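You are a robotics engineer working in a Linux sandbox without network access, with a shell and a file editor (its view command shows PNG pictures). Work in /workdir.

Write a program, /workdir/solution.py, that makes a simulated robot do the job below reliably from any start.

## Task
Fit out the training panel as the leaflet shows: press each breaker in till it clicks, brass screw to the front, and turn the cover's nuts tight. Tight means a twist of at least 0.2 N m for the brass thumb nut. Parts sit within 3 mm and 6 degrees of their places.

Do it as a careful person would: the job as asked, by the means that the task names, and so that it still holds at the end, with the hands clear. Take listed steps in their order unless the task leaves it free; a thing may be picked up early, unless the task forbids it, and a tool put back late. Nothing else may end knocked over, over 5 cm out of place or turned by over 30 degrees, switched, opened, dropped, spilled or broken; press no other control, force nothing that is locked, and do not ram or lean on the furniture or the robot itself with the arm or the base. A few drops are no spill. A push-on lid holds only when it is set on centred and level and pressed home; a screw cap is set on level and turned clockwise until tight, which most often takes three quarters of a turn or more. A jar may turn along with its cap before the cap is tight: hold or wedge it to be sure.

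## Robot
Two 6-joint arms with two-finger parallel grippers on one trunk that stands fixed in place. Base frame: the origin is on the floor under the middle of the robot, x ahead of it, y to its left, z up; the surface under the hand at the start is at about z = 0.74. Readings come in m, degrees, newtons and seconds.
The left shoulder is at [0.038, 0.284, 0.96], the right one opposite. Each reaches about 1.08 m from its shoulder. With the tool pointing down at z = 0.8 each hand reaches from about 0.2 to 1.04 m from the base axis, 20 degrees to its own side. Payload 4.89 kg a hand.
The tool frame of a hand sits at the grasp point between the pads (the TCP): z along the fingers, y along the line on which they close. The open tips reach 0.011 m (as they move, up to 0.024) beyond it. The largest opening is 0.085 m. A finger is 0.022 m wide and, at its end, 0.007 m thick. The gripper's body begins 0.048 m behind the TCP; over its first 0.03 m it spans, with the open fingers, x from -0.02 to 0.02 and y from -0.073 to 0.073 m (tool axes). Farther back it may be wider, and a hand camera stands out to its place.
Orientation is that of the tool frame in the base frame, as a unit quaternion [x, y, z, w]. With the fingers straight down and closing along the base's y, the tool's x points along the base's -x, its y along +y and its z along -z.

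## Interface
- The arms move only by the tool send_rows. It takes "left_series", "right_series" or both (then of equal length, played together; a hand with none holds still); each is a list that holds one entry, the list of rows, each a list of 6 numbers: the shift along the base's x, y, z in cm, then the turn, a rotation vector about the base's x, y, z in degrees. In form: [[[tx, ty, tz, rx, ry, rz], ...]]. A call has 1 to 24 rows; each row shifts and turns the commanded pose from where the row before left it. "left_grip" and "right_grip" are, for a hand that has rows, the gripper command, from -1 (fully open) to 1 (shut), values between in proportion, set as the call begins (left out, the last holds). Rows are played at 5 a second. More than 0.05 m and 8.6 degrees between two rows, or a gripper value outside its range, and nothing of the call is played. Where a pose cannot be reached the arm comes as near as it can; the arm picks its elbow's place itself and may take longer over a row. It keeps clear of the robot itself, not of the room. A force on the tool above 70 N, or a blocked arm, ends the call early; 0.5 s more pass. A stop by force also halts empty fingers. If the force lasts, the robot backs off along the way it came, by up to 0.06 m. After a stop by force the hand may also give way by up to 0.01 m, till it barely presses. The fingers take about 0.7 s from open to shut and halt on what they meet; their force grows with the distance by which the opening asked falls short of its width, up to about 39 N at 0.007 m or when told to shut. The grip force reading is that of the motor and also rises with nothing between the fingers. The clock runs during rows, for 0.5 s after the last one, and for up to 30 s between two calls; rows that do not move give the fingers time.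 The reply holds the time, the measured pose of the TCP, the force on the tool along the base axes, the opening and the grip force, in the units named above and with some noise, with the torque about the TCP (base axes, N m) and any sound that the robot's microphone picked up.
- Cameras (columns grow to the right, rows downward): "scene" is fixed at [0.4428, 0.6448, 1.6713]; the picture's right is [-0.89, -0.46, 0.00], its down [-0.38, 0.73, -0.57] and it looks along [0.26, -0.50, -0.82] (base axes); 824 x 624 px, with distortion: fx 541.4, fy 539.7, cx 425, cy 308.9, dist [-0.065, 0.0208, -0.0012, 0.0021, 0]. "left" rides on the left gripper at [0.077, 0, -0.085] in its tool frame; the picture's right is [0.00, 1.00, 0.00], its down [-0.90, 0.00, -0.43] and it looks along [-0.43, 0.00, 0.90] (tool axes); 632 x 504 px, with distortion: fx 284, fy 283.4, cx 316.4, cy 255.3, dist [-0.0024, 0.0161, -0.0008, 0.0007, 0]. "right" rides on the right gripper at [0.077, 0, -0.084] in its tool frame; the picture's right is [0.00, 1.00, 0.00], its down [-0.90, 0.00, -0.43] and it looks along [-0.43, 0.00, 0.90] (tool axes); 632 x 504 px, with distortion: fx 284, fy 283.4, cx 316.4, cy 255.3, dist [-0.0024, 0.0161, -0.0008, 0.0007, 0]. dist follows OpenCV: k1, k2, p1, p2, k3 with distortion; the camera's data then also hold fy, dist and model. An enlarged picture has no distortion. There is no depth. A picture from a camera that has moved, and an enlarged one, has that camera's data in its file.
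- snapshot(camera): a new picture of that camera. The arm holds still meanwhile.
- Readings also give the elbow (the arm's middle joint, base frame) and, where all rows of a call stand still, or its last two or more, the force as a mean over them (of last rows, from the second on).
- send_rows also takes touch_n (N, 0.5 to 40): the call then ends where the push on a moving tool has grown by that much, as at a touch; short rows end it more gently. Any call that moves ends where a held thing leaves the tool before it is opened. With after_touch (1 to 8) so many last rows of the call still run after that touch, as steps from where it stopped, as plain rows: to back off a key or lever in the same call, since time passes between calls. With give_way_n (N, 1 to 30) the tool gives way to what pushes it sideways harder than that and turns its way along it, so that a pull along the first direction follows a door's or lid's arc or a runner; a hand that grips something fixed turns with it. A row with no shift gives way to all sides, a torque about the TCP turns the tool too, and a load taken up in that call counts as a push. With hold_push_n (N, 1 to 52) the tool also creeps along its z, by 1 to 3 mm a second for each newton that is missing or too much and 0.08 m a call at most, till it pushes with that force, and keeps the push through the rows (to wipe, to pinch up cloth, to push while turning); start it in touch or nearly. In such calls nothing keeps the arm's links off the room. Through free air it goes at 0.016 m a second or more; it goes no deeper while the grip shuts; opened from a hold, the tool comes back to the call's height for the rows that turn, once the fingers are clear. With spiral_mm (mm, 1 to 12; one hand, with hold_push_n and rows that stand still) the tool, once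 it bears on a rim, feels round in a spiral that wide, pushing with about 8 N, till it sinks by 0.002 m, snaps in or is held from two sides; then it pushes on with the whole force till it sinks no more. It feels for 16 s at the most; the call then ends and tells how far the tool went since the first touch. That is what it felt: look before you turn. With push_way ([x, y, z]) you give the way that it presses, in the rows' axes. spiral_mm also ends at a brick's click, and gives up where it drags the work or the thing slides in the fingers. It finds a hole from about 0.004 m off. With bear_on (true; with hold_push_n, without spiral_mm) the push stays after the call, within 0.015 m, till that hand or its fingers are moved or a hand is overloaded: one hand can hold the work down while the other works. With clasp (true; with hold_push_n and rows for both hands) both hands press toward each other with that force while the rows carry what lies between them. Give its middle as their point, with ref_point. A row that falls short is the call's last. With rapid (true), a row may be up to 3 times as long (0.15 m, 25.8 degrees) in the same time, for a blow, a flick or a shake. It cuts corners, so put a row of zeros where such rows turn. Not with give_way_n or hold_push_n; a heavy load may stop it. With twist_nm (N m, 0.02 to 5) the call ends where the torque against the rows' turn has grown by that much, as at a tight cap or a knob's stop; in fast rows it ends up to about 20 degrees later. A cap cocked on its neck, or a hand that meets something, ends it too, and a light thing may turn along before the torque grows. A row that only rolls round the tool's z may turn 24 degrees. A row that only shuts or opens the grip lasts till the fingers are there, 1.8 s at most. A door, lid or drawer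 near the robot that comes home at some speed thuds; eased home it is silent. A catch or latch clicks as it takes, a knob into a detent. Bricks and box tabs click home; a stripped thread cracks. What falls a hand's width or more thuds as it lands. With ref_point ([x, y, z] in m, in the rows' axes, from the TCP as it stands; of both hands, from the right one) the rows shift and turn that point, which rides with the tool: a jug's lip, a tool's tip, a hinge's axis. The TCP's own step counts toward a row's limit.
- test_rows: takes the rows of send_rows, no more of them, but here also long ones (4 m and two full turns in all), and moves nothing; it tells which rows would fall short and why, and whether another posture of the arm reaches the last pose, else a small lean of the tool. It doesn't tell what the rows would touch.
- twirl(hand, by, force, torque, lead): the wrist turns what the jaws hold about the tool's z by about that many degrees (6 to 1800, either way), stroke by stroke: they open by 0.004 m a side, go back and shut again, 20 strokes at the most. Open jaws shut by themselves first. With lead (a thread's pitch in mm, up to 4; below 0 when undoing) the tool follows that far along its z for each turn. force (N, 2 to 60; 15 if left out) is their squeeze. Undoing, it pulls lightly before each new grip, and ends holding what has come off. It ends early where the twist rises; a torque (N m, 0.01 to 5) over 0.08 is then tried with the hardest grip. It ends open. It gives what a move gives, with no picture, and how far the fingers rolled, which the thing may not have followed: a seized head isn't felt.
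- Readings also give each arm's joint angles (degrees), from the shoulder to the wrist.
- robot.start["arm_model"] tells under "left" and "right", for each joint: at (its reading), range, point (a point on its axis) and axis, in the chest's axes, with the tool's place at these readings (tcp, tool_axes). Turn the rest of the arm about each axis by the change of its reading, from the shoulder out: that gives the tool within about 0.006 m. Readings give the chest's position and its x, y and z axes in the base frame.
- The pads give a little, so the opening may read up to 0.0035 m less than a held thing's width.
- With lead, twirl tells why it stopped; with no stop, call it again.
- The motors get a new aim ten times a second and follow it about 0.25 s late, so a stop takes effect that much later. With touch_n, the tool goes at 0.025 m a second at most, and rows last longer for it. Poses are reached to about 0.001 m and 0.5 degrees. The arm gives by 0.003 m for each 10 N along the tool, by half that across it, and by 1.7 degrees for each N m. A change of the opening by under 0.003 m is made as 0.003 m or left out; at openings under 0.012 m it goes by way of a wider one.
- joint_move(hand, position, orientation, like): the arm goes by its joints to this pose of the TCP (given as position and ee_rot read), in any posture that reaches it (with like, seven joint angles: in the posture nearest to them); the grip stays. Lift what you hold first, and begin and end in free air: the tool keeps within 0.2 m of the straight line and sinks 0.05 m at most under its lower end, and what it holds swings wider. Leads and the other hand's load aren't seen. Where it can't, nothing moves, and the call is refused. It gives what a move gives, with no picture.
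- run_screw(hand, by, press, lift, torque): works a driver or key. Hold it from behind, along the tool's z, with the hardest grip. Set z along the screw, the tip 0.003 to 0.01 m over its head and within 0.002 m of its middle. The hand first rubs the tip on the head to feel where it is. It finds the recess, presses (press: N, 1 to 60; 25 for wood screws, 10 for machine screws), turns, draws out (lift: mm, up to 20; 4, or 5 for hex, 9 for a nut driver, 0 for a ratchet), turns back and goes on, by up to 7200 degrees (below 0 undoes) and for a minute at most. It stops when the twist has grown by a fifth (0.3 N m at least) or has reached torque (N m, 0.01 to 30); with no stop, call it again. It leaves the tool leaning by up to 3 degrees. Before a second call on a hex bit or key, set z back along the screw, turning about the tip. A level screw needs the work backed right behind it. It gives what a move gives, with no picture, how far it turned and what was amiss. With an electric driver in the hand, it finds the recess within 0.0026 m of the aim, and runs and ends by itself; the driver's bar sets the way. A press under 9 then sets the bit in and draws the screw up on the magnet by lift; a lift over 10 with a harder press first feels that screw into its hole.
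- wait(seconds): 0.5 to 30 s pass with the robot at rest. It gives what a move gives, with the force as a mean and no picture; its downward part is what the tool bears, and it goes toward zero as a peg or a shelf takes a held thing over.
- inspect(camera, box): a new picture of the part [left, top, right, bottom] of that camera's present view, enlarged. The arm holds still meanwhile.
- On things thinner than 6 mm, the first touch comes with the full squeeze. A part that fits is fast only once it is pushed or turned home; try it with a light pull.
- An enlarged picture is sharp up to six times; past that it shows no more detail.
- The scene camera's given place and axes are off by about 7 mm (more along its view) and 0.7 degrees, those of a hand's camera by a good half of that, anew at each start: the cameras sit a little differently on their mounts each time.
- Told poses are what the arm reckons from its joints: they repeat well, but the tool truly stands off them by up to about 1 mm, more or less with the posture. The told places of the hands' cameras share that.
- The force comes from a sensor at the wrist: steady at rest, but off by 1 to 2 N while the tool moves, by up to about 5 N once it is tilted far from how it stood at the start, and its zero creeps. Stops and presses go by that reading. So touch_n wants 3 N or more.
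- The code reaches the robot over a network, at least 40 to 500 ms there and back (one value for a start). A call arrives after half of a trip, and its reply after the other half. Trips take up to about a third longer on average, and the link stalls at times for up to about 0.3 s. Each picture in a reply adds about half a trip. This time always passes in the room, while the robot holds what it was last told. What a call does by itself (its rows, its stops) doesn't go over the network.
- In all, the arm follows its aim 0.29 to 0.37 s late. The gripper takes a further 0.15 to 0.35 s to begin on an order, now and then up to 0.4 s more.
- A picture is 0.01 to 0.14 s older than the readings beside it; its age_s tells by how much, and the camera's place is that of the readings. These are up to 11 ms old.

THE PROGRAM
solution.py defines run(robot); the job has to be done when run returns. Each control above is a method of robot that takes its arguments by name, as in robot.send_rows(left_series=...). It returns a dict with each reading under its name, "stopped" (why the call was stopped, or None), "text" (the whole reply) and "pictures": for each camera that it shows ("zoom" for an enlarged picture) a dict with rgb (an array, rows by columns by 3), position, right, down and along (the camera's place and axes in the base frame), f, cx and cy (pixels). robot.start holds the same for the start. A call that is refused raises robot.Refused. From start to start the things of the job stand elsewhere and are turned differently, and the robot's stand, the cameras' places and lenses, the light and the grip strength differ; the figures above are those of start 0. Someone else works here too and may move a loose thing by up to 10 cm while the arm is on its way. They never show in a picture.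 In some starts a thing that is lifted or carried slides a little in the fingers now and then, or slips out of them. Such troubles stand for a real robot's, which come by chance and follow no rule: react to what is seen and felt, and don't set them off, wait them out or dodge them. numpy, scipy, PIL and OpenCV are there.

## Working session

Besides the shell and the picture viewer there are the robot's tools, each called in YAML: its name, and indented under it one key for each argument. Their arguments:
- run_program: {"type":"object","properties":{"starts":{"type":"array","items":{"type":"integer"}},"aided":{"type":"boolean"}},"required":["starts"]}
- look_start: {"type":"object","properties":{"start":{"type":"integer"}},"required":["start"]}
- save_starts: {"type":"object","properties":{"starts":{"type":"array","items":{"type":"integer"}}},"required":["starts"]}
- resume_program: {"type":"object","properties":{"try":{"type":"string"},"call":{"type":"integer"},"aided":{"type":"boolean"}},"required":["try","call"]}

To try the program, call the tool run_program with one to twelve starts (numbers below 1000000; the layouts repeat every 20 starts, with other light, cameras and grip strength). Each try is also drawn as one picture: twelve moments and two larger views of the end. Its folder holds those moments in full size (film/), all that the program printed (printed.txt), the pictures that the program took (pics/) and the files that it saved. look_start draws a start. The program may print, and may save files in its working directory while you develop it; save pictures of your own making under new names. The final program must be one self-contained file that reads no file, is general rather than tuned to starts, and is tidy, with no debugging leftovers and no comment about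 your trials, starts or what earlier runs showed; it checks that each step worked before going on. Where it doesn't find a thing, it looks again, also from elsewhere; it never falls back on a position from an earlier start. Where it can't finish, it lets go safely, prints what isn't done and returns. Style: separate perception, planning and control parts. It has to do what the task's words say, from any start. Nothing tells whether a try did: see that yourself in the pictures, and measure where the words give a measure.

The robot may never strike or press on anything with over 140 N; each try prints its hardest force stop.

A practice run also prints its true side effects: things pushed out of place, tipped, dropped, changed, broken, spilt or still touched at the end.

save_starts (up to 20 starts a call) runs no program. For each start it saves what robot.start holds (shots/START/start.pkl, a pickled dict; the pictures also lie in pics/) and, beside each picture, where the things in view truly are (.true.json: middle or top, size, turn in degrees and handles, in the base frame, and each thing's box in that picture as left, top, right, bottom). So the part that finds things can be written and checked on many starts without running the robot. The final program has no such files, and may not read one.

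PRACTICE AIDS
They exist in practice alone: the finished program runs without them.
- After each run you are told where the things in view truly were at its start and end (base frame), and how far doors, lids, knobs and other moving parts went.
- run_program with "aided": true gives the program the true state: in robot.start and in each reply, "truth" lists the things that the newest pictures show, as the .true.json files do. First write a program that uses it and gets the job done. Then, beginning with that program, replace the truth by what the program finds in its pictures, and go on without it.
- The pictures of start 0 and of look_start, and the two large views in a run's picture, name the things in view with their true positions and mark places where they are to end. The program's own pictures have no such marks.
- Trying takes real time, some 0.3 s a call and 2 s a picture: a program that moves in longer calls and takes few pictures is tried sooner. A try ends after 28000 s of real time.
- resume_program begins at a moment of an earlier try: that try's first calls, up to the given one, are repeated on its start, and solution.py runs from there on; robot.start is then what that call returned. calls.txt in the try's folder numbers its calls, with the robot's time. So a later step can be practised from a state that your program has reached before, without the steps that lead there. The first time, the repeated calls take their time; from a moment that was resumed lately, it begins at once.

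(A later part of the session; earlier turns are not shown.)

```bash
cd /workdir && cat src/a_geometry.py src/b_shape.py
```

```text
"""Fits out the training panel: bars, breakers, cover and thumb nuts, as the leaflet shows.

Geometry and models   the things of the job, the gripper, and how each is held
Perception            finds and measures these models in the hand cameras' pictures
Planning              arm kinematics, clearance, routes, and the choice of grasps
Control               the arms' moves, the checked steps, and the job as a whole
"""
import contextlib
import itertools
from collections import namedtuple
from functools import cached_property, lru_cache

import cv2
import numpy as np
from scipy.optimize import least_squares
from scipy.spatial.transform import Rotation

MM = 0.001
EX, EY, EZ = np.eye(3)


# =============================================================================
# Geometry
# =============================================================================

def turn(axis, degrees):
    """Rotation matrix about a unit axis."""
    return cv2.Rodrigues(np.asarray(axis, float) * np.radians(degrees))[0]


def turn_vector(matrix):
    """Rotation vector of a matrix, in radians."""
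    return Rotation.from_matrix(matrix).as_rotvec()


def frame(rotation=np.eye(3), place=(0, 0, 0)):
    """A pose as a 4 x 4 matrix; stacks of rotations and places give a stack of poses."""
    pose = np.zeros(np.broadcast_shapes(np.shape(rotation)[:-2], np.shape(place)[:-1]) + (4, 4))
    pose[..., :3, :3], pose[..., :3, 3], pose[..., 3, 3] = rotation, place, 1
    return pose


def frame_from_axes(axes, place):
    return frame(Rotation.from_matrix(np.array(axes, float).T).as_matrix(), place)


def inverse(pose):
    return frame(pose[:3, :3].T, -pose[:3, :3].T @ pose[:3, 3])


def carry(pose, points):
    """Points given in the frame `pose`, expressed in its parent frame."""
    return np.asarray(points) @ pose[:3, :3].T + pose[:3, 3]


def shifted(pose, shift):
    return frame(pose[:3, :3], pose[:3, 3] + shift)


def nudge(step, pivot=np.zeros(3)):
    """The motion of a shift (step[:3]) and a turn about a pivot (step[3:], radians)."""
    rotation = Rotation.from_rotvec(step[..., 3:]).as_matrix()
    return frame(rotation, pivot - (rotation @ pivot[..., None])[..., 0] + step[..., :3])


def gap(a, b):
    """Distance (m) and angle (degrees) between two poses."""
    angle = np.degrees(np.linalg.norm(turn_vector(a[:3, :3] @ b[:3, :3].T)))
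    return np.linalg.norm(a[:3, 3] - b[:3, 3]), angle


def yaw_of(pose):
    return np.degrees(np.arctan2(pose[1, 0], pose[0, 0]))


def tilt_of(pose):
    return np.degrees(np.arccos(np.clip(pose[2, 2], -1, 1)))


def unit(vectors):
    return vectors / np.linalg.norm(vectors, axis=-1, keepdims=True)


def spread(shifts_mm, turns_degrees):
    """How far a pose may be off, along and about three axes."""
    return np.r_[np.ones(3) * shifts_mm * MM, np.radians(np.ones(3) * turns_degrees)]


def pointing_down(yaw, lean=0.0):
    """Tool orientation. At yaw 0 the camera is on the robot's side; a lean lowers it."""
    return turn(EZ, yaw) @ turn(EY, 180 - lean)


def directions(count):
    """Unit vectors spread evenly over the sphere."""
    k = np.arange(count) + 0.5
    z, angle = 1 - 2 * k / count, np.pi * (1 + 5 ** 0.5) * k
    return np.c_[np.sqrt(1 - z * z) * np.cos(angle), np.sqrt(1 - z * z) * np.sin(angle), z]


class Solid(namedtuple("Solid", "middle half colour round")):
    """A box, or the upright cylinder inside it. A flat one is a mark on a face."""

    def moved(self, shift):
        return self._replace(middle=self.middle + shift)

    def edge_rows(self, spacing):
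        """Rows of: a point on an edge, a half step along it, and two directions across it."""
        middle, half = self.middle, self.half
        if self.round:
            count = max(8, int(2 * np.pi * half[0] / spacing))
            for k, z in itertools.product(range(count), {-half[2], half[2]}):
                out = turn(EZ, 360 * k / count) @ EX
                yield middle + half[0] * out + z * EZ, np.cross(EZ, out) * 0.1 * half[0], out, EZ
            return
        for order in ((0, 1, 2), (1, 2, 0), (2, 0, 1)):
            (along, u, v), (length, du, dv) = np.eye(3)[list(order)], half[list(order)]
            count = int(round(2 * length / spacing))
            for k, a, b in itertools.product(range(count), {-du, du}, {-dv, dv}):
                point = middle + along * length * ((2 * k + 1) / count - 1) + a * u + b * v
                yield point, along * 0.7 * length / count, u, v

    def face_rows(self, spacing, rng):
        """Rows of: a random point just outside a face, and the face's normal."""
        areas = np.roll(self.half, 1) * np.roll(self.half, 2)
        count = int(8 * areas.sum() / spacing ** 2) + 8
        normals = np.eye(3)[rng.choice(3, count, p=areas / areas.sum())] * rng.choice(SIDES, (count, 1))
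        points = np.where(normals, normals, rng.uniform(-0.8, 0.8, (count, 3)))
        if self.round:
            points[:, :2] = unit(points[:, :2]) * np.abs(points[:, :2]).max(1, keepdims=True)
            normals = np.where(normals[:, 2:], normals, points * (1, 1, 0))
        return np.stack([self.middle + points * (self.half + 0.05 * MM), normals], 1)


def span(middle, half):
    return middle - half, middle + half


def box(x, y, z, colour, round_=False):
    """A solid from its ranges in mm."""
    low, high = np.array([x, y, z], float).T * MM
    return Solid((low + high) / 2, np.abs(high - low) / 2, colour, round_)


def cylinder(x, y, radius, z, colour):
    return box(span(x, radius), span(y, radius), z, colour, True)


# `detail` is a colour or an edge's direction; `seen` tells, per line of sight, how much each point counts.
Samples = namedtuple("Samples", "points detail seen")


class Shape:
    """A rigid thing made of solids, with sample points on its edges and faces."""

    SIGHT_LINES = directions(240)
    SAMPLE_COUNT = 110

    def __init__(self, solids, spacing=4 * MM):
        self.solids = solids
        self.spacing = spacing
        bodies = [solid for solid in solids if solid.half[2] > 0]
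        self.middles, self.halves, self.colours, self.rounds = map(np.array, zip(*bodies))
        self.low = (self.middles - self.halves).min(0)
        self.high = (self.middles + self.halves).max(0)
        self.middle = (self.low + self.high) / 2
        self.radius = np.linalg.norm(self.high - self.low) / 2
        self.corners = np.array(list(itertools.product(*zip(self.low, self.high))))

    def distances(self, points):
        """Signed distance from each point to each solid."""
        offset = np.abs(points[:, None] - self.middles)
        over = offset - self.halves
        radial = np.hypot(offset[..., 0], offset[..., 1]) - self.halves[:, 0]
        over[:, self.rounds, 0] = radial[:, self.rounds]
        over[:, self.rounds, 1] = -1.0
        return np.linalg.norm(np.maximum(over, 0), axis=2) + np.minimum(over.max(2), 0)

    def hides(self, points, eye, margin=-0.2 * MM):
        """Which points have a solid between them and the eye (both in this shape's frame)."""
        start = points[:, None] - self.middles
        way = (eye - points)[:, None]
        way = np.where(np.abs(way) < 1e-9, 1e-9, way)
        halves = self.halves + margin
        first, second = (-halves - start) / way, (halves - start) / way
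        enter, leave = np.minimum(first, second).max(2), np.maximum(first, second).min(2)
        a = (way[..., :2] ** 2).sum(2)
        b = (start[..., :2] * way[..., :2]).sum(2)
        square = b * b - a * ((start[..., :2] ** 2).sum(2) - halves[:, 0] ** 2)
        root = np.sqrt(np.maximum(square, 0))
        enter = np.where(self.rounds, np.maximum(enter, (-b - root) / a), enter)
        leave = np.where(self.rounds, np.minimum(leave, (-b + root) / a), leave)
        return (np.minimum(leave, 1) > np.maximum(enter, 0) + 1e-9).any(1)

    def _colour_at(self, points):
        distance = self.distances(points)
        return np.where(distance.min(1) < 0, self.colours[distance.argmin(1)], "")

    @cached_property
    def edge_rows(self):
        """Points on all edges that show, each with a half step along its edge."""
        rows = []
        for solid in (solid for solid in self.solids if solid.colour != "text"):
            found = np.array(list(solid.edge_rows(self.spacing))).reshape(-1, 4, 3)
            if solid.half[2] > 0:
                point, _, u, v = found.transpose(1, 0, 2)
                around = np.array([self._colour_at(point + 0.1 * MM * (a * u + b * v))
                                   for a, b in itertools.product((1, -1), repeat=2)])
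                filled = (around != "").sum(0)
                flush = (filled == 2) & ((around == solid.colour).sum(0) == 2)
                found = found[(filled < 4) & ~flush]
            rows.append(found[:, :2])
        return np.concatenate(rows)

    def edges(self, eye):
        """The edge points that the eye sees, outlines of cylinders included."""
        rows = [self.edge_rows]
        for middle, half in zip(self.middles[self.rounds], self.halves[self.rounds]):
            to_eye = (eye - middle) * (1, 1, 0)
            cosine = half[0] / max(np.linalg.norm(to_eye), 1e-6)
            count = int(round(2 * half[2] / self.spacing))
            if cosine < 0.5 and count:
                heights = half[2] * ((2 * np.arange(count) + 1) / count - 1)
                steps = np.tile(EZ * 0.7 * half[2] / count, (count, 1))
                for sign in (1, -1):
                    out = turn(EZ, sign * np.degrees(np.arccos(cosine))) @ unit(to_eye)
                    rows.append(np.stack([middle + half[0] * out + np.outer(heights, EZ), steps], 1))
        rows = np.concatenate(rows)
        rows = rows[~self.hides(rows[:, 0], eye)]
        return rows[:, 0], rows[:, 1]

    def _samples(self, points, detail, groups, normals=None):
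        """A few of the points, small groups well represented, and how much each shows from where."""
        _, group, sizes = np.unique(groups, return_inverse=True, return_counts=True)
        chance = sizes[group] ** -0.5 * (1 if normals is None else 1 + 2 * (normals[:, 2] > 0.5))
        kept = np.random.default_rng(0).choice(len(points), min(self.SAMPLE_COUNT, len(points)),
                                               replace=False, p=chance / chance.sum())
        seen = np.array([~self.hides(points[kept], self.middle + line, -0.01 * MM) for line in self.SIGHT_LINES])
        if normals is not None:
            seen = seen * np.maximum(self.SIGHT_LINES @ normals[kept].T, 0)
        return Samples(points[kept].astype(np.float32), detail[kept], seen.astype(np.float32))

    @cached_property
    def edge_samples(self):
        points, steps = self.edge_rows.transpose(1, 0, 2)
        return self._samples(points, unit(steps).astype(np.float32), np.abs(steps).argmax(1))

    @cached_property
    def face_samples(self):
        rng = np.random.default_rng(0)
        rows, colours = np.zeros((0, 2, 3)), np.zeros(0, int)
        for solid in self.solids:
            marked = (np.abs(rows[:, 0] - solid.middle) < solid.half + 0.1 * MM).all(1) & (solid.half[2] == 0)
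            new = solid.face_rows(self.spacing / 2, rng)
            new = new[(self.distances(new[:, 0]).min(1) > 0) & (solid.colour in COLOURS)]
            new = new if solid.half[2] else new[new[:, 1, 2] > 0]
            rows = np.r_[rows[~marked], new]
            colours = np.r_[colours[~marked], [COLOURS.index(solid.colour) for _ in new]].astype(int)
        return self._samples(rows[:, 0], colours, colours, rows[:, 1])
```

```bash
cd /workdir && cat src/c_models.py
```

```text
# =============================================================================
# Models (sizes in mm; a thing's origin is the middle of its underside)
# =============================================================================

COLOURS = ("red", "blue", "yellow", "green", "brass", "copper", "black", "grey", "white")
SIDES = (1, -1)
TABLE_HEIGHT = 0.74
SLOT_PITCH = 28
SLOTS = (-3, -2, -1, 1, 2, 3, 4, 5)
UPRIGHT = np.eye(3)
ON_SIDE = [turn(EY, 90), turn(EY, -90)]
ON_END = [turn(EX, 90), turn(EX, -90)]
UPSIDE_DOWN = turn(EX, 180)
LEAFLET_LEAN = turn(EX, 60.3)

# The pads close along `axis` on `width`. They come along `way` till their tips are at `point`;
# coming from the side instead, they go `sink` past it.
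Grip = namedtuple("Grip", "axis width point sink way", defaults=(0, -EZ))

# `key` is the colour near the middle, `rests` the ways it can lie, `yaws` the range of turns to try.
# It is fitted with the first of its grips, and `how` names the way it goes home.
# In the pose `twin` it looks almost the same.
Part = namedtuple("Part", "name shape key rests yaws grips how twin", defaults=((), None, None))


def panel_solids():
    solids = [box(span(0, 166), span(0, 80), (0, 8), "grey"),
              box(span(0, 157), span(0, 38.6), (8, 9.5), "black")]
    for side in SIDES:
        solids += [box(span(0, 166), span(78.5 * side, 1.5), (8, 13.5), "grey"),
                   box(span(164.5 * side, 1.5), span(0, 80), (8, 13.5), "grey"),
                   box(span(0, 157), span(40.3 * side, 1.7), (8, 21), "black"),
                   cylinder(0, 62 * side, 7, (8, 55), "metal"),
                   cylinder(0, 62 * side, 3, (55, 71), "metal")]
        solids += [cylinder(156 * end, 70 * side, 4, (8, 55), "grey") for end in SIDES]
    solids += [box(span(SLOT_PITCH * (k + 0.5), 1.1), span(0, 38.6), (9.5, 20), "black")
               for k in range(-6, 6) if k != -5]
    solids += [cylinder(x, y, 3, (8, 18), "metal") for x, y in ((-132, 62), (-32, 62), (40, -62), (124, -62))]
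    solids += [box(span(SLOT_PITCH * k, 5), span(17, 13), (9.5, 9.5), "copper") for k in (-5, -4, *SLOTS)]
    return solids + [box((-145, -19.5), span(-60, 7), (8, 8), "yellow")]


def leaflet_solids():
    solids = [box(span(0, 210), (0, 297), (-2, 0), "grey"),
              box((74, 194.5), (16.5, 73.5), (0, 0), "plate")]
    solids += [cylinder(134.2, y, 4.5, (0, 0), "brass") for y in (22.4, 67.6)]
    solids += [box(span(134.2 + 10.25 * k, 4.2), span(44.6, 7.6), (0, 0), "printed") for k in SLOTS]
    solids += [box(span(x, 0.6), (7.5, 267), (0, 0), "line") for x in (-201, -67.2, 67.2, 201)]
    return solids + [box(span(0, 201), span(y, 0.6), (0, 0), "line") for y in (7.5, 93.7, 180.7, 267)]


def breaker(name, colour, half, toggle_half, toggle_colour, screws):
    solids = [box(span(0, half), span(0, 38), (0, 22), "black"),
              box(span(0, half), span(0, 38), (22, 45), colour),
              box(span(0, half - 0.7), span(0, 21), (45, 61), colour),
              box(span(0, toggle_half), (4.5, 12), (61, 68), toggle_colour),
              box(span(0, half - 3), (-17, -2), (61, 61), "text")]
    solids += [cylinder(x, -30, 4.65, (45, 45), "brass") for x in screws]
    grips = [Grip(EY, 42, 48 * EZ), Grip(EY, 76, 20 * EZ), Grip(EX, 2 * half, 28 * EZ)]
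    rests = [UPRIGHT] + ON_SIDE + ON_END
    return Part(name, Shape(solids, 3 * MM), colour, rests, (0, 360), grips, "press", frame(turn(EZ, 180)))


def bar(name, colour, strip_colour, half):
    solids = [box(span(0, half), span(0, 8), (0, 10), colour),
              box(span(0, half - 15), span(0, 8), (10, 15), colour),
              box(span(0, half - 17), span(0, 5), (15, 25), strip_colour)]
    solids += [cylinder((half - 7) * end, 0, 3.4, (10, 10), "black") for end in SIDES]
    solids += [cylinder((half - 22.7) * k / 3, 0, 3, (25, 25), "metal") for k in range(-3, 4)]
    grips = [Grip(EY, 10, 16.5 * EZ), Grip(EX, 2 * (half - 16), 16 * EZ, 1.5)]
    grips += [Grip(EZ, 25.5, np.array([x, 3 * side, 12.5]), 0, side * EY) for x in (0, -22, 22) for side in SIDES]
    return Part(name, Shape(solids, 3 * MM), colour, [UPRIGHT] + ON_END, (0, 180), grips, "lay")


def cover():
    solids = [box(span(0, 164), span(50.25 * side, 27.75), (0, 3), "grey") for side in SIDES]
    solids += [box(x, span(0, 22.5), (0, 3), "grey") for x in ((-164, -154.5), span(0, 13.5), (154.5, 164))]
    solids += [box(span(0, 7.5), span(0, 17), (3, 33), "black")]
    solids += [cylinder(0, 62 * side, 3.5, (3, 3), "hole") for side in SIDES]
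    return Part("cover", Shape(solids, 6 * MM), "black", [UPRIGHT], (0, 180), [Grip(EY, 34, 12 * EZ)], "lay")


def nut():
    solids = [cylinder(0, 0, 8.7, (0, 8), "brass"), cylinder(0, 0, 12.8, (8, 21), "brass"),
              cylinder(0, 0, 3.1, (21, 21), "hole")]
    rests = [UPRIGHT, UPSIDE_DOWN] + [turn(EZ, yaw) @ ON_SIDE[0] for yaw in range(0, 360, 20)]
    grips = [Grip(EY, 26, 8.5 * EZ), Grip(EY, 26, 3 * EZ)]
    return Part("thumb nut", Shape(solids, 2 * MM), "brass", rests, (0, 1), grips, "screw",
                frame(UPSIDE_DOWN, 29 * MM * EZ))


PANEL = Part("panel", Shape(panel_solids(), 6 * MM), "black", [UPRIGHT], (0, 360))
LEAFLET = Part("leaflet", Shape(leaflet_solids(), 8 * MM), "grey", [LEAFLET_LEAN], (-150, -30))
LEAFLET_STAND = Part("stand", Shape([box(span(0, 215), (-10, 300), (-80, 10), "grey")], 20 * MM), None, [], ())
MAIN = breaker("main breaker", "black", 26.5, 20, "white", (-13, 13))
BREAKERS = [breaker(f"{colour} breaker", colour, 12.5, 6, "black", (0,)) for colour in COLOURS[:3]]
NEUTRAL_BAR = bar("neutral bar", "white", "grey", 57)
GROUND_BAR = bar("ground bar", "green", "metal", 49)
COVER = cover()
NUT = nut()
PARTS = [COVER, *BREAKERS, MAIN, GROUND_BAR, NUT, NEUTRAL_BAR]      # the easiest to tell apart first


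def fingertip(opening):
    """How far the finger tips reach beyond the TCP at this opening (both in mm)."""
    return np.sqrt(57.5 ** 2 - (opening / 2 - 5.7) ** 2) - 33.3


@lru_cache(maxsize=None)
def hand(opening):
    """Fingers, gripper body and wrist in the tool frame, for an opening in mm."""
    half, tip = opening / 2, fingertip(opening)
    solids = [box(span(0, 20), span(0, max(half + 31, 60)), (-78, -48), "black"),
              cylinder(0, 0, 43, (-180, -78), "black")]
    for side in SIDES:
        for x, y, z in ((11, 7.5, (tip - 38, tip)), (8, 13, (tip - 38, tip - 7)),
                        (14, 22, (tip - 46, tip - 36)), (20, 31, (-48, tip - 42))):
            solids.append(box(span(0, x), (side * half, side * (half + y)), z, "black"))
    return Part("hand", Shape(solids), None, [], ())


CAMERA_HOUSING = Part("camera", Shape([box((40, 105), span(0, 25), (-120, -68), "black")], 8 * MM), None, [], ())


class Thing:
    """A model and where it is."""

    def __init__(self, part, pose):
        self.part, self.shape, self.pose = part, part.shape, pose

    @property
    def middle(self):
        return carry(self.pose, self.shape.middle)

    @property
    def bottom(self):
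        return carry(self.pose, self.shape.edge_rows[:, 0])[:, 2].min()

    def encloses(self, points, margin):
        local = carry(inverse(self.pose), points)
        return ((local > self.shape.low - margin) & (local < self.shape.high + margin)).all(-1)

    def distance_to(self, points, enough):
        """Least distance to the points, negative inside, and at most `enough`."""
        near = points[self.encloses(points, enough)]
        return self.shape.distances(carry(inverse(self.pose), near)).min(initial=enough) if len(near) else enough

    def clearance(self, others, enough):
        """Least distance to the other things, negative where they overlap, and at most `enough`."""
        for other in others:
            if np.linalg.norm(self.middle - other.middle) < self.shape.radius + other.shape.radius + enough:
                for a, b in ((self, other), (other, self)):
                    enough = min(enough, a.distance_to(carry(b.pose, b.shape.edge_rows[:, 0]), max(enough, 0)))
        return enough


# A place on the panel (m, in its frame) and the part that belongs there.
Seat = namedtuple("Seat", "part place")


def job_steps(order):
    """The leaflet's steps, each a list of seats that may be filled in any order."""
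    def seat(part, *place):
        return Seat(part, tuple(MM * np.array(place)))

    breakers = [seat(part, SLOT_PITCH * k, 0, 9.5) for part, k in zip(order, SLOTS)]
    return [[seat(NEUTRAL_BAR, -82, 62, 8), seat(GROUND_BAR, 82, -62, 8)], [seat(MAIN, -126, 0, 9.5)],
            breakers[:3], breakers[3:], [seat(COVER, 0, 0, 55.2)], [seat(NUT, 0, 62 * side, 58.2) for side in SIDES]]


def fitted_panel(seats):
    """The panel with these seats filled."""
    solids = [solid.moved(seat.place) for seat in seats for solid in seat.part.shape.solids]
    return PANEL._replace(shape=Shape(PANEL.shape.solids + solids, PANEL.shape.spacing))
```

```bash
cd /workdir && cat src/d_perception.py
```

```text
# =============================================================================
# Perception
# =============================================================================

def ramp(value, start, end):
    return np.clip((value - start) / (end - start), 0, 1)


def kept(method):
    """A property that is remembered for the pictures used last."""
    return property(lru_cache(maxsize=11)(method))


class Camera:
    """What is learnt about a hand camera: the table's colour in it, and its mounting error."""

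    def __init__(self):
        self.table_colour = None
        self.lever = None
        self.mount = np.eye(4)

    def told_pose(self, picture, tool):
        """The picture's pose, its place tied to the tool's so that the arm's own errors cancel."""
        pose = frame_from_axes([picture[axis] for axis in ("right", "down", "along")], picture["position"])
        if self.lever is None:
            self.lever = carry(inverse(pose), tool[:3, 3])
        return shifted(pose, tool[:3, 3] - carry(pose, self.lever))

    def balance(self, views):
        pixels = np.concatenate([view.rgb[::4, ::4].reshape(-1, 3) for view in views]).astype(np.float32)
        plain = (np.ptp(pixels, axis=1) < 0.35 * pixels.max(1)) & (pixels.mean(1) > 0.6 * np.median(pixels))
        self.table_colour = np.median(pixels[plain], axis=0)


class View:
    """A picture without distortion, its camera's place, and the things that rode with the hand."""

    def __init__(self, picture, camera, tool, blockers):
        self.rgb = picture["rgb"]
        self.told = camera.told_pose(picture, tool)
        self.focal, self.centre = picture["f"], np.array([picture["cx"], picture["cy"]])
        self.size = np.array(self.rgb.shape[1::-1])
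        self.camera, self.blockers = camera, list(blockers)

    @property
    def pose(self):
        return self.told @ self.camera.mount

    @property
    def eye(self):
        return self.pose[:3, 3]

    def project(self, points, pose=None):
        local = carry(inverse(self.pose if pose is None else pose), points)
        return local[..., :2] / np.maximum(local[..., 2:], MM) * self.focal + self.centre

    def pixel_size(self, points):
        return carry(inverse(self.pose), points)[..., 2] / self.focal

    def on_plane(self, pixels, height):
        rays = np.c_[(pixels - self.centre) / self.focal, np.ones(len(pixels))] @ self.pose[:3, :3].T
        return self.eye + rays * ((height - self.eye[2]) / np.minimum(rays[:, 2:], -0.05))

    def shows(self, points, others=(), border=4):
        """Which points lie in the picture with nothing known in front of them."""
        pixels = self.project(points)
        shown = ((pixels > border) & (pixels < self.size - 1 - border)).all(-1)
        for thing in (*self.blockers, *others):
            back = inverse(thing.pose)
            shown[shown] = ~thing.shape.hides(carry(back, points[shown]), carry(back, self.eye), 0.5 * MM)
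        return shown

    @kept
    def shade(self):
        """Logarithm of the picture, so that an edge counts alike in light and shadow."""
        return np.log(cv2.GaussianBlur(self.rgb.astype(np.float32), (0, 0), 0.8) + 20)

    @kept
    def colours(self):
        """For each of COLOURS, how well each pixel matches it, from 0 to 255."""
        rgb = cv2.GaussianBlur(self.rgb.astype(np.float32), (0, 0), 1.0)
        hue, saturation, value = cv2.split(cv2.cvtColor(rgb / self.camera.table_colour, cv2.COLOR_RGB2HSV))

        def tinted(middle, half, least):
            off = np.abs((hue - middle + 180) % 360 - 180)
            return ramp(off, half + 8, half) * ramp(saturation, least - 0.12, least) * ramp(value, 0.1, 0.2)

        glare = ramp(value, 1.5, 1.9) + ramp(rgb.max(2), 235, 250)
        pale = ramp(saturation, 0.36, 0.24)
        around = cv2.resize(cv2.medianBlur(self.rgb[::6, ::6].min(2), 25), tuple(self.size)) + 1.0
        maps = dict(red=tinted(0, 10, 0.42), blue=tinted(221, 16, 0.38), green=tinted(118, 36, 0.3),
                    yellow=tinted(46, 7, 0.58), brass=tinted(42, 10, 0.58) + glare,
                    copper=tinted(22, 8, 0.52) + glare,
                    black=ramp(value, 0.9, 0.6) * ramp(saturation * value, 0.3, 0.18),
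                    grey=pale * ramp(value, 0.4, 0.6), white=pale * ramp(rgb.min(2) / around, 1.0, 1.2))
        return np.array([np.uint8(255 * np.minimum(maps[colour], 1)) for colour in COLOURS])

    @kept
    def edges(self):
        """Along thin edges: their strength times the cosine and sine of twice the gradient's angle."""
        dx, dy = (cv2.Sobel(self.shade, -1, *order, scale=1 / 8) for order in ((1, 0), (0, 1)))
        thin = cv2.Canny((dx * 1000).astype(np.int16), (dy * 1000).astype(np.int16), 15, 25, L2gradient=True)
        field = np.dstack([(dx * dx - dy * dy).mean(2), (2 * dx * dy).mean(2)])
        return field * ((thin > 0) / ((dx * dx + dy * dy).mean(2) + 0.025 ** 2))[..., None]

    @lru_cache(maxsize=40)
    def edge_field(self, level):
        """The edges in hundredths, spread by a width that doubles every second level."""
        sigma = 2 ** (level / 2)
        return np.int16(cv2.GaussianBlur(self.edges, (0, 0), sigma) * (220 * sigma))


def likeness(shape, poses, views, slack, others=None):
    """For many poses at once: how well the colours agree, and the edges within `slack` metres.

    A white face looks white only where the light falls on it from above.
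    With `others` given the poses lie close together, and what hides the first counts for all.
    """
    sums = np.zeros((2, 3, len(poses)))
    middle = carry(poses[0], shape.middle)
    light = np.argmax(poses[:, 2, :3] @ Shape.SIGHT_LINES.T, axis=1)
    for view in views:
        local = (inverse(view.pose) @ poses).astype(np.float32)
        rotation, place = local[:, :3, :3], local[:, :3, 3:]
        to_eye = -(place * rotation).sum(1) - shape.middle
        line = np.argmax(to_eye @ Shape.SIGHT_LINES.T, axis=1)
        for kind, samples in enumerate((shape.face_samples, shape.edge_samples)):
            x, y, z = (rotation @ samples.points.T + place).transpose(1, 0, 2)
            x, y = x / np.maximum(z, MM), y / np.maximum(z, MM)
            u, v = ((a * view.focal + np.float32(c + 0.5)).astype(int) for a, c in zip((x, y), view.centre))
            shown = (u >= 0) & (v >= 0) & (u < view.size[0]) & (v < view.size[1])
            if others is not None:
                shown &= view.shows(carry(poses[0], samples.points), others)
            pixel = np.where(shown, v * view.size[0] + u, 0)
            weight = samples.seen[line]
            if kind == 0:
                weight = weight * np.where(samples.detail == COLOURS.index("white"), 3 * samples.seen[light], 1)
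                match = view.colours.reshape(len(COLOURS), -1)[samples.detail, pixel] / np.float32(255)
            else:
                tx, ty, tz = (rotation @ samples.detail.T).transpose(1, 0, 2)
                tx, ty = tx - x * tz, ty - y * tz
                blur = slack * view.focal / np.linalg.norm(middle - view.eye)
                field = view.edge_field(max(0, round(2 * np.log2(blur)))).reshape(-1, 2).take(pixel, axis=0)
                match = field[..., 0] * (ty * ty - tx * tx) - field[..., 1] * 2 * tx * ty
                match = np.clip(match / (100 * (tx * tx + ty * ty) + 1), -0.3, 1)
            sums[kind] += (match * weight * shown).sum(1), (weight * shown).sum(1), weight.sum(1) / len(views)
    least = 0.6 if others is None else 0.1
    return sums[:, 0] / np.maximum(sums[:, 1], least * sums[:, 2] + 0.1)


def merit(colour, edges):
    return (0.2 + 0.8 * colour) * edges


def search(shape, pose, views, doubt, others=(), axes=UPRIGHT):
    """The best pose within about `doubt` (along `axes`), by trying many and narrowing down."""
    rng = np.random.default_rng(0)
    best = pose[None]
    reach = max(doubt[:3].max(), 0.6 * shape.radius * doubt[3:].max())
    for scale, count in ((1, 1200), (0.4, 500), (0.15, 400)):
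        steps = (rng.normal(size=(count, 2, 3)) * doubt.reshape(2, 3) * scale @ axes.T).reshape(-1, 6)
        parents = best[np.arange(count) % len(best)]
        middles = parents[:, :3, :3] @ shape.middle + parents[:, :3, 3]
        poses = np.concatenate([best, nudge(steps, middles) @ parents])
        score = merit(*likeness(shape, poses, views, max(0.5 * reach * scale, 0.6 * MM), others))
        best = poses[np.argsort(-score)[:6]]
    return best[0]


def match_edges(view, points, steps, reach):
    """Across each projected edge, the likeliest edge in the picture within `reach` metres."""
    pixels = view.project(points)
    along = view.project(points + steps) - pixels
    normals = unit(along[:, ::-1] * (-1, 1) + 1e-9)
    radius = max(reach / np.median(view.pixel_size(points)), 1.5)
    offsets = np.arange(-np.ceil(radius) - 1.5, np.ceil(radius) + 1.6, 0.5)
    grid = (pixels[:, None, None] + offsets[:, None, None] * normals[:, None, None]
            + np.linspace(-1, 1, 5)[:, None] * along[:, None, None]).astype(np.float32)
    profile = cv2.remap(view.shade, grid.reshape(len(points), -1, 2), None, cv2.INTER_LINEAR,
                        borderMode=cv2.BORDER_REPLICATE)
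    profile = np.exp(profile).reshape(len(points), len(offsets), 5, 3).mean(2)
    slope = np.linalg.norm(profile[:, 2:] - profile[:, :-2], axis=2)
    before, here, after = slope[:, :-2], slope[:, 1:-1], slope[:, 2:]
    contrast = here / profile[:, 2:-2].mean(2)
    strength = np.where((here > before) & (here >= after), contrast ** 2 / (contrast ** 2 + 0.04 ** 2), 0)
    rows, k = np.arange(len(points)), np.argmax(strength * np.exp(-(offsets[2:-2] / radius) ** 2), axis=1)
    a, b, c = before[rows, k], here[rows, k], after[rows, k]
    offset = offsets[2:-2][k] + np.clip(0.25 * (a - c) / np.minimum(a - 2 * b + c, -1e-9), -0.25, 0.25)
    return pixels + offset[:, None] * normals, normals, strength[rows, k]


# From 0 to 1: how well model and pictures agree (`merit`), their edges alone (`support`), and how much shows (`share`).
Sighting = namedtuple("Sighting", "pose merit support share")


def fit(shape, pose, views, doubt, others=(), axes=UPRIGHT, expected=None):
    """Draws the model's edges onto those of the pictures, staying near the expected pose."""
    expected = pose if expected is None else expected
    stiffness = np.kron(np.eye(2), axes.T) / doubt[:, None]
    visible, share = [], 0.0
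    for view in views:
        points, steps = shape.edges(carry(inverse(pose), view.eye))
        shown = view.shows(carry(pose, points), others)
        if shown.sum() > 5:
            visible.append((view, points[shown], steps[shown]))
            share = max(share, shown.mean())
    if not visible:
        return Sighting(pose, 0.0, 0.0, 0.0)
    for reach in np.array([3, 2, 1.5, 1, 1, 0.8, 0.8]) * MM:
        pivot = carry(pose, shape.middle)
        rows = []
        for view, points, steps in visible:
            points = carry(pose, points)
            found, normals, strength = match_edges(view, points, steps @ pose[:3, :3].T, reach)
            pixels, size = view.project(points), view.pixel_size(points)
            across = np.c_[normals, -((pixels - view.centre) * normals).sum(1) / view.focal]
            across = across @ view.pose[:3, :3].T
            miss = ((found - pixels) * normals).sum(1) * size
            rows.append(np.c_[across, np.cross(points - pivot, across), miss, strength, size])
        rows = np.concatenate(rows)
        jacobian, (miss, strength, size) = rows[:, :6], rows[:, 6:].T
        home = np.r_[carry(expected, shape.middle) - pivot, turn_vector(expected[:3, :3] @ pose[:3, :3].T)]
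        noise, step = np.maximum(reach / 3, 0.5 * size), np.zeros(6)
        for _ in range(4):
            weight = strength / (noise ** 2 + (miss - jacobian @ step) ** 2) * min(1, 60 / len(miss))
            step = np.linalg.solve((jacobian.T * weight) @ jacobian + stiffness.T @ stiffness,
                                   (jacobian.T * weight) @ miss + stiffness.T @ stiffness @ home)
        pose = nudge(step, pivot) @ pose
    axis = np.concatenate([np.abs(steps).argmax(1) for _, _, steps in visible])
    agreeing = strength * (np.abs(miss) < np.maximum(0.6 * MM, size))
    support = np.average(agreeing, weights=np.bincount(axis)[axis] ** -0.5)
    colour = likeness(shape, pose[None], views, MM, others)[0, 0]
    return Sighting(pose, merit(colour, support), support, share)


def locate(shape, pose, views, doubt, others=(), axes=UPRIGHT, margin=0.02):
    """Measures a thing that is known to within `doubt`; a pose farther off has to be better by `margin`."""
    near = fit(shape, pose, views, doubt, others, axes)
    far = fit(shape, search(shape, pose, views, doubt, others, axes), views, doubt, others, axes, pose)
    return far if far.merit > near.merit + margin else near


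class Table:
    """The table top: its height, its outline, and where it was seen to be bare."""

    CELL, CORNER, CELLS = 5 * MM, np.array([0.15, -0.8]), (320, 220)

    def __init__(self, views, height):
        self.height = height
        cells = np.indices(self.CELLS[::-1]).transpose(1, 2, 0)
        points = np.dstack([self.CORNER + cells * self.CELL, np.full(cells.shape[:2], height)])
        votes = np.zeros(cells.shape[:2])
        for view in views:
            bright = view.rgb.mean(2) > 0.68 * view.camera.table_colour.mean()
            plain = cv2.blur(np.linalg.norm(view.edges, axis=2), (9, 9)) < 0.06
            bare = (view.colours[COLOURS.index("grey")] > 204) & bright & plain
            votes += cv2.remap(2 * np.float32(bare) - 1, np.float32(view.project(points)), None, cv2.INTER_NEAREST)
        bare = cv2.morphologyEx(np.uint8(votes > 0), cv2.MORPH_OPEN, np.ones((5, 5)))
        _, labels, stats, _ = cv2.connectedComponentsWithStats(bare)
        areas = stats[:, cv2.CC_STAT_AREA] * (np.arange(len(stats)) > 0)
        bare = np.uint8(areas[labels] > 0.1 * areas.max())
        self.top = cv2.fillConvexPoly(np.zeros_like(bare), cv2.convexHull(cv2.findNonZero(bare)), 1)
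        self.room = cv2.distanceTransform(np.pad(bare, 1), cv2.DIST_L2, 3)[1:-1, 1:-1] * self.CELL

    def _cells(self, points):
        cells = np.round((points[..., :2] - self.CORNER) / self.CELL).astype(int)
        return tuple(np.clip(cells, 0, np.array(self.top.shape) - 1).T)

    def carries(self, points):
        return self.top[self._cells(points)] > 0

    def room_at(self, points):
        """Radius of the bare patch round each point."""
        return self.room[self._cells(points)]


def coarse_steps(shape):
    """Spacing in metres and degrees of the poses that are tried when a thing may be anywhere."""
    step = 2.5 * MM + 0.04 * shape.radius
    return step, np.degrees(1.7 * step / shape.radius)


# Where to look for a thing: resting at about `level`, its middle at points that `allows` accepts.
Region = namedtuple("Region", "level allows")


def candidates(part, view, region, others):
    """The likeliest poses of a part in one picture, with their merits."""
    shape, found = part.shape, []
    step, angle = coarse_steps(shape)
    pixel = (view.eye[2] - region.level) / view.focal
    stride = max(1, round(step / pixel))
    key = cv2.blur(view.colours[COLOURS.index(part.key)], (2 * stride + 1,) * 2)
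    busy = cv2.blur(np.linalg.norm(view.edges, axis=2), (int(0.08 / pixel),) * 2)
    pixels = np.argwhere(((key > 76) & (busy > 0.012))[::stride, ::stride])[:, ::-1] * stride
    for rest in part.rests:
        seeds = view.on_plane(pixels, region.level + np.ptp(shape.corners @ rest[2]) / 2)
        seeds = seeds[region.allows(seeds)]
        rotations = np.array([turn(EZ, yaw) @ rest for yaw in np.arange(*part.yaws, angle)])
        for batch in np.array_split(seeds, 1 + len(seeds) * len(rotations) // 2000):
            batch = batch[view.shows(batch, others)]
            if len(batch):
                poses = frame(rotations, batch[:, None] - rotations @ shape.middle).reshape(-1, 4, 4)
                score = merit(*likeness(shape, poses, [view], 0.6 * step))
                best = np.argsort(-score)[:60]
                found += zip(score[best], poses[best])
    return found


def distinct(part, ranked, count):
    """The best candidates as things, without near repeats."""
    poses = np.array([pose for _, pose in sorted(ranked, key=lambda candidate: -candidate[0])]).reshape(-1, 4, 4)
    things = []
    while len(poses) and len(things) < count:
        things.append(Thing(part, poses[0].copy()))
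        middles = poses[:, :3, :3] @ part.shape.middle + poses[:, :3, 3]
        apart = np.linalg.norm(middles - middles[0], axis=1) > 0.3 * part.shape.radius
        turned = (poses[:, :3, :3] * poses[0, :3, :3]).sum((1, 2)) < 1 + 2 * np.cos(np.radians(30))
        poses = poses[apart | turned]
    return things


def best_views(views, point, count=3):
    """The views that show a point nearest to their middle."""
    off = [np.abs(view.project(point) / view.size - 0.5).max() for view in views]
    return [views[k] for k in np.argsort(off)[:count] if off[k] < 0.55]


def screw_lead(thing, views, others):
    """How much more a breaker's front shoulder varies in colour than its back one (a logarithm); 0 if hidden."""
    patch = MM * np.array(list(itertools.product(np.arange(-7, 7.1), np.arange(-5, 5.1), [1])))
    spots = np.concatenate([solid.middle + patch for solid in thing.shape.solids if solid.colour == "brass"])
    leads = []
    for view in views:
        shoulders = [carry(thing.pose, spots * (1, end, 1)) for end in SIDES]
        shoulders = [points[view.shows(points, [thing, *others])] for points in shoulders]
        if min(map(len, shoulders)) > 0.6 * len(spots):
            pixels = (np.round(view.project(points)).astype(int).T for points in shoulders)
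            front, back = (view.shade[v, u].std(0).max() + 0.01 for u, v in pixels)
            leads.append(np.log(front / back))
    return np.mean(leads) if leads else 0.0


def levelled(thing):
    """The nearest pose in which a thing rests flat."""
    up = max((rest[2] for rest in thing.part.rests), key=lambda up: up @ thing.pose[2, :3])
    axis = np.cross(thing.pose[:3, :3] @ up, EZ)
    angle = np.arcsin(min(np.linalg.norm(axis), 1))
    return nudge(np.r_[0, 0, 0, axis / np.sinc(angle / np.pi)], thing.middle) @ thing.pose


def measure_loose(thing, views, doubt, others):
    """Measures a loose thing: which way round it is, and whether it lies flat."""
    part, shape = thing.part, thing.shape
    found = locate(shape, thing.pose, views, doubt, others)
    if part.twin is not None:
        twin = fit(shape, found.pose @ part.twin, views, doubt, others)
        lead = screw_lead(Thing(part, found.pose), views, others) if part.how == "press" else 0
        found = twin if twin.merit - found.merit > 0.3 * lead else found
    level = levelled(Thing(part, found.pose))
    flat = fit(shape, level, views, doubt * (1, 1, 1, 0.01, 0.01, 1), others)
    slight = np.abs(carry(level, shape.corners) - carry(found.pose, shape.corners)).max() < 1.2 * MM
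    return flat if slight or flat.merit > found.merit - 0.04 else found


def measure_leaning(thing, view, others):
    """Measures a loose thing that may be leaning on something."""
    leans = [0 * EX] + [turn(EZ, yaw) @ EX * np.radians(lean) for yaw in range(0, 360, 45) for lean in (12, 26)]
    tried = [locate(thing.shape, nudge(np.r_[0, 0, 0, lean], thing.middle) @ thing.pose, [view], spread(4, 4), others)
             for lean in leans]
    best = max(tried, key=lambda sighting: sighting.merit)
    return measure_loose(Thing(thing.part, best.pose), [view], spread(2, 2), others)


def measure_held(thing, tool, view, others):
    """Measures a thing between the pads, where it may have slid or turned."""
    shape, axes, doubt = thing.shape, tool[:3, :3], spread([2.5, 0.7, 2.5], [0.7, 3, 0.7])

    def refined(pose):
        return fit(shape, pose, [view], doubt, others, axes)

    def worth(sighting):
        return sighting.support + 0.15 * sighting.share - 0.001 * gap(sighting.pose, thing.pose)[1]

    expected = refined(thing.pose)
    if expected.support > 0.88:
        return expected
    starts = [nudge(np.r_[shift * MM * axes[:, 0], np.radians(angle) * axes[:, 1]], carry(tool, 0.012 * EZ))
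              @ thing.pose for shift, angle in itertools.product((-5, 0, 5), range(-21, 22, 7))]
    slid = [refined(search(shape, start, [view], doubt * (1, 1, 1.6, 1, 1, 1), others, axes)) for start in starts]
    slid = refined(max(slid, key=worth).pose)
    return slid if worth(slid) > worth(expected) + 0.05 else expected


def worth_of(thing, views, others):
    """How well the pictures bear a thing out. Each is fitted by itself, as their cameras' places are not exact."""
    seen = [fit(thing.shape, thing.pose, [view], spread(1.5, 0.3), others) for view in views]
    shares = np.array([sighting.share for sighting in seen])
    merits = [sighting.merit for sighting in seen]
    return merits @ shares / (shares.sum() + 1e-6) * min(1, shares.max(initial=0) / 0.65)


def detect(part, count, views, regions, others, doubted=()):
    """Up to `count` things of one kind that lie apart from the other things, each with its worth.

    Places where a close look has found nothing (`doubted`) are worth less.
    """
    shape, others, found, measured = part.shape, list(others), [], []
    step, angle = coarse_steps(shape)
    doubt = spread([0.6 * step / MM, 0.6 * step / MM, 4], np.array([0.3, 0.3, 0.5]) * angle)
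    ranked = [pair for view in views for region in regions for pair in candidates(part, view, region, others)]
    waiting = distinct(part, ranked, 80)

    def best_with(batch):
        for thing in batch:
            waiting.remove(thing)
            near = best_views(views, thing.middle)
            thing.pose = fit(shape, search(shape, thing.pose, near, doubt, others), near, doubt, others).pose
            doubts = sum(other.part is part and other.encloses(thing.middle, 0) for other in doubted)
            measured.append((thing, worth_of(thing, near, others) - 0.15 * doubts))
        measured[:] = [pair for pair in measured if pair[0].clearance(others, 0) > -4 * MM]
        return max(measured, key=lambda pair: pair[1], default=(None, 0))

    for _ in range(count):
        thing, worth = best_with(waiting[:max(2, 8 - len(measured) // 2)])
        while waiting and worth < 0.55:
            thing, worth = best_with(waiting[:4])
        if thing is None:
            break
        thing, worth = best_with([rival for rival in waiting if thing.encloses(rival.middle, 0)][:6])
        thing.pose = measure_loose(thing, best_views(views, thing.middle), doubt / 2, others).pose
        found.append((thing, worth))
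        others.append(thing)
        waiting[:] = [other for other in waiting if not thing.encloses(other.middle, 8 * MM)]
        measured[:] = [pair for pair in measured if not thing.encloses(pair[0].middle, 8 * MM)]
    return found


def measure_nearby(thing, view, regions, others):
    """A loose thing's pose and its worth from a close look; it may have been moved within the regions."""
    def worth(sighting):
        return sighting.merit * min(1, sighting.share / 0.3)

    best = measure_loose(thing, [view], spread(4, 3), others)
    if worth(best) < 0.7:
        guesses = [thing] + [guess for guess, _ in detect(thing.part, 1, [view], regions, others)]
        rival = max((measure_leaning(guess, view, others) for guess in guesses), key=worth)
        best = rival if worth(rival) > worth(best) + 0.05 else best
    return best.pose, worth(best)


def find_panel(part, views, region):
    """The panel and its worth. Each camera is asked by itself, as the two disagree until they are calibrated."""
    found = [(Thing(part, levelled(thing)), worth) for camera in {view.camera: None for view in views}
             for thing, worth in detect(part, 1, [view for view in views if view.camera is camera], [region], [])]
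    return max(found, key=lambda pair: pair[1], default=(None, 0))


def calibrate(panel, views):
    """Finds the cameras' mounting errors from views of the panel; gives the panel's pose, or None if they disagree.

    Each arm sees the panel a little shifted, by the error in its own reckoning.
    """
    cameras = list({view.camera: None for view in views})
    points = panel.shape.edge_rows[::12, 0]

    def unpack(x):
        own = x[4:].reshape(-1, 9)
        return (nudge(np.r_[x[:3] * 0.01, 0, 0, x[3] * 0.03], panel.middle) @ panel.pose,
                dict(zip(cameras, nudge(own[:, :6] * spread(5, 0.5)))), dict(zip(cameras, own[:, 6:] * MM)))

    def misfit(x, targets):
        pose, mounts, shifts = unpack(x)
        rows = [view.project(carry(pose, shown) + shifts[view.camera], view.told @ mounts[view.camera]) - pixels
                for view, shown, pixels in targets]
        return np.concatenate([row.ravel() for row in rows] + [3 * x])

    pose = panel.pose
    for doubt in (spread(6, 1.2), spread(1.5, 0.4)):
        targets = []
        for view in views:
            sighting = locate(panel.shape, pose, [view], doubt)
            if sighting.merit > 0.45:
                shown = points[view.shows(carry(sighting.pose, points))]
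                targets.append((view, shown, view.project(carry(sighting.pose, shown))))
        solution = least_squares(misfit, np.zeros(4 + 9 * len(cameras)), loss="soft_l1", args=(targets,))
        if len(targets) < 0.7 * len(views) or np.median(np.abs(solution.fun)) > 1.0:
            return None
        pose, mounts, _ = unpack(solution.x)
        for camera in cameras:
            camera.mount = mounts[camera]
    return pose


def read_order(view, leaflet):
    """The breaker for each slot, as the leaflet's view from above shows; None if it is unclear."""
    patch = np.array(list(itertools.product((-1.5, 0, 1.5), (39.5, 41, 42.5), (0,))))
    points = carry(leaflet.pose, MM * np.array([patch + (134.2 + 10.25 * k, 0, 0) for k in SLOTS]))
    if not view.shows(points.reshape(-1, 3)).all():
        return None
    u, v = np.round(view.project(points)).astype(int).transpose(2, 0, 1)
    match = np.array([view.colours[COLOURS.index(part.key), v, u].mean(1) / 255 for part in BREAKERS]).T
    ranked = np.sort(match, axis=1)
    return [BREAKERS[k] for k in match.argmax(1)] if (ranked[:, -1] - ranked[:, -2] > 0.3).all() else None
```

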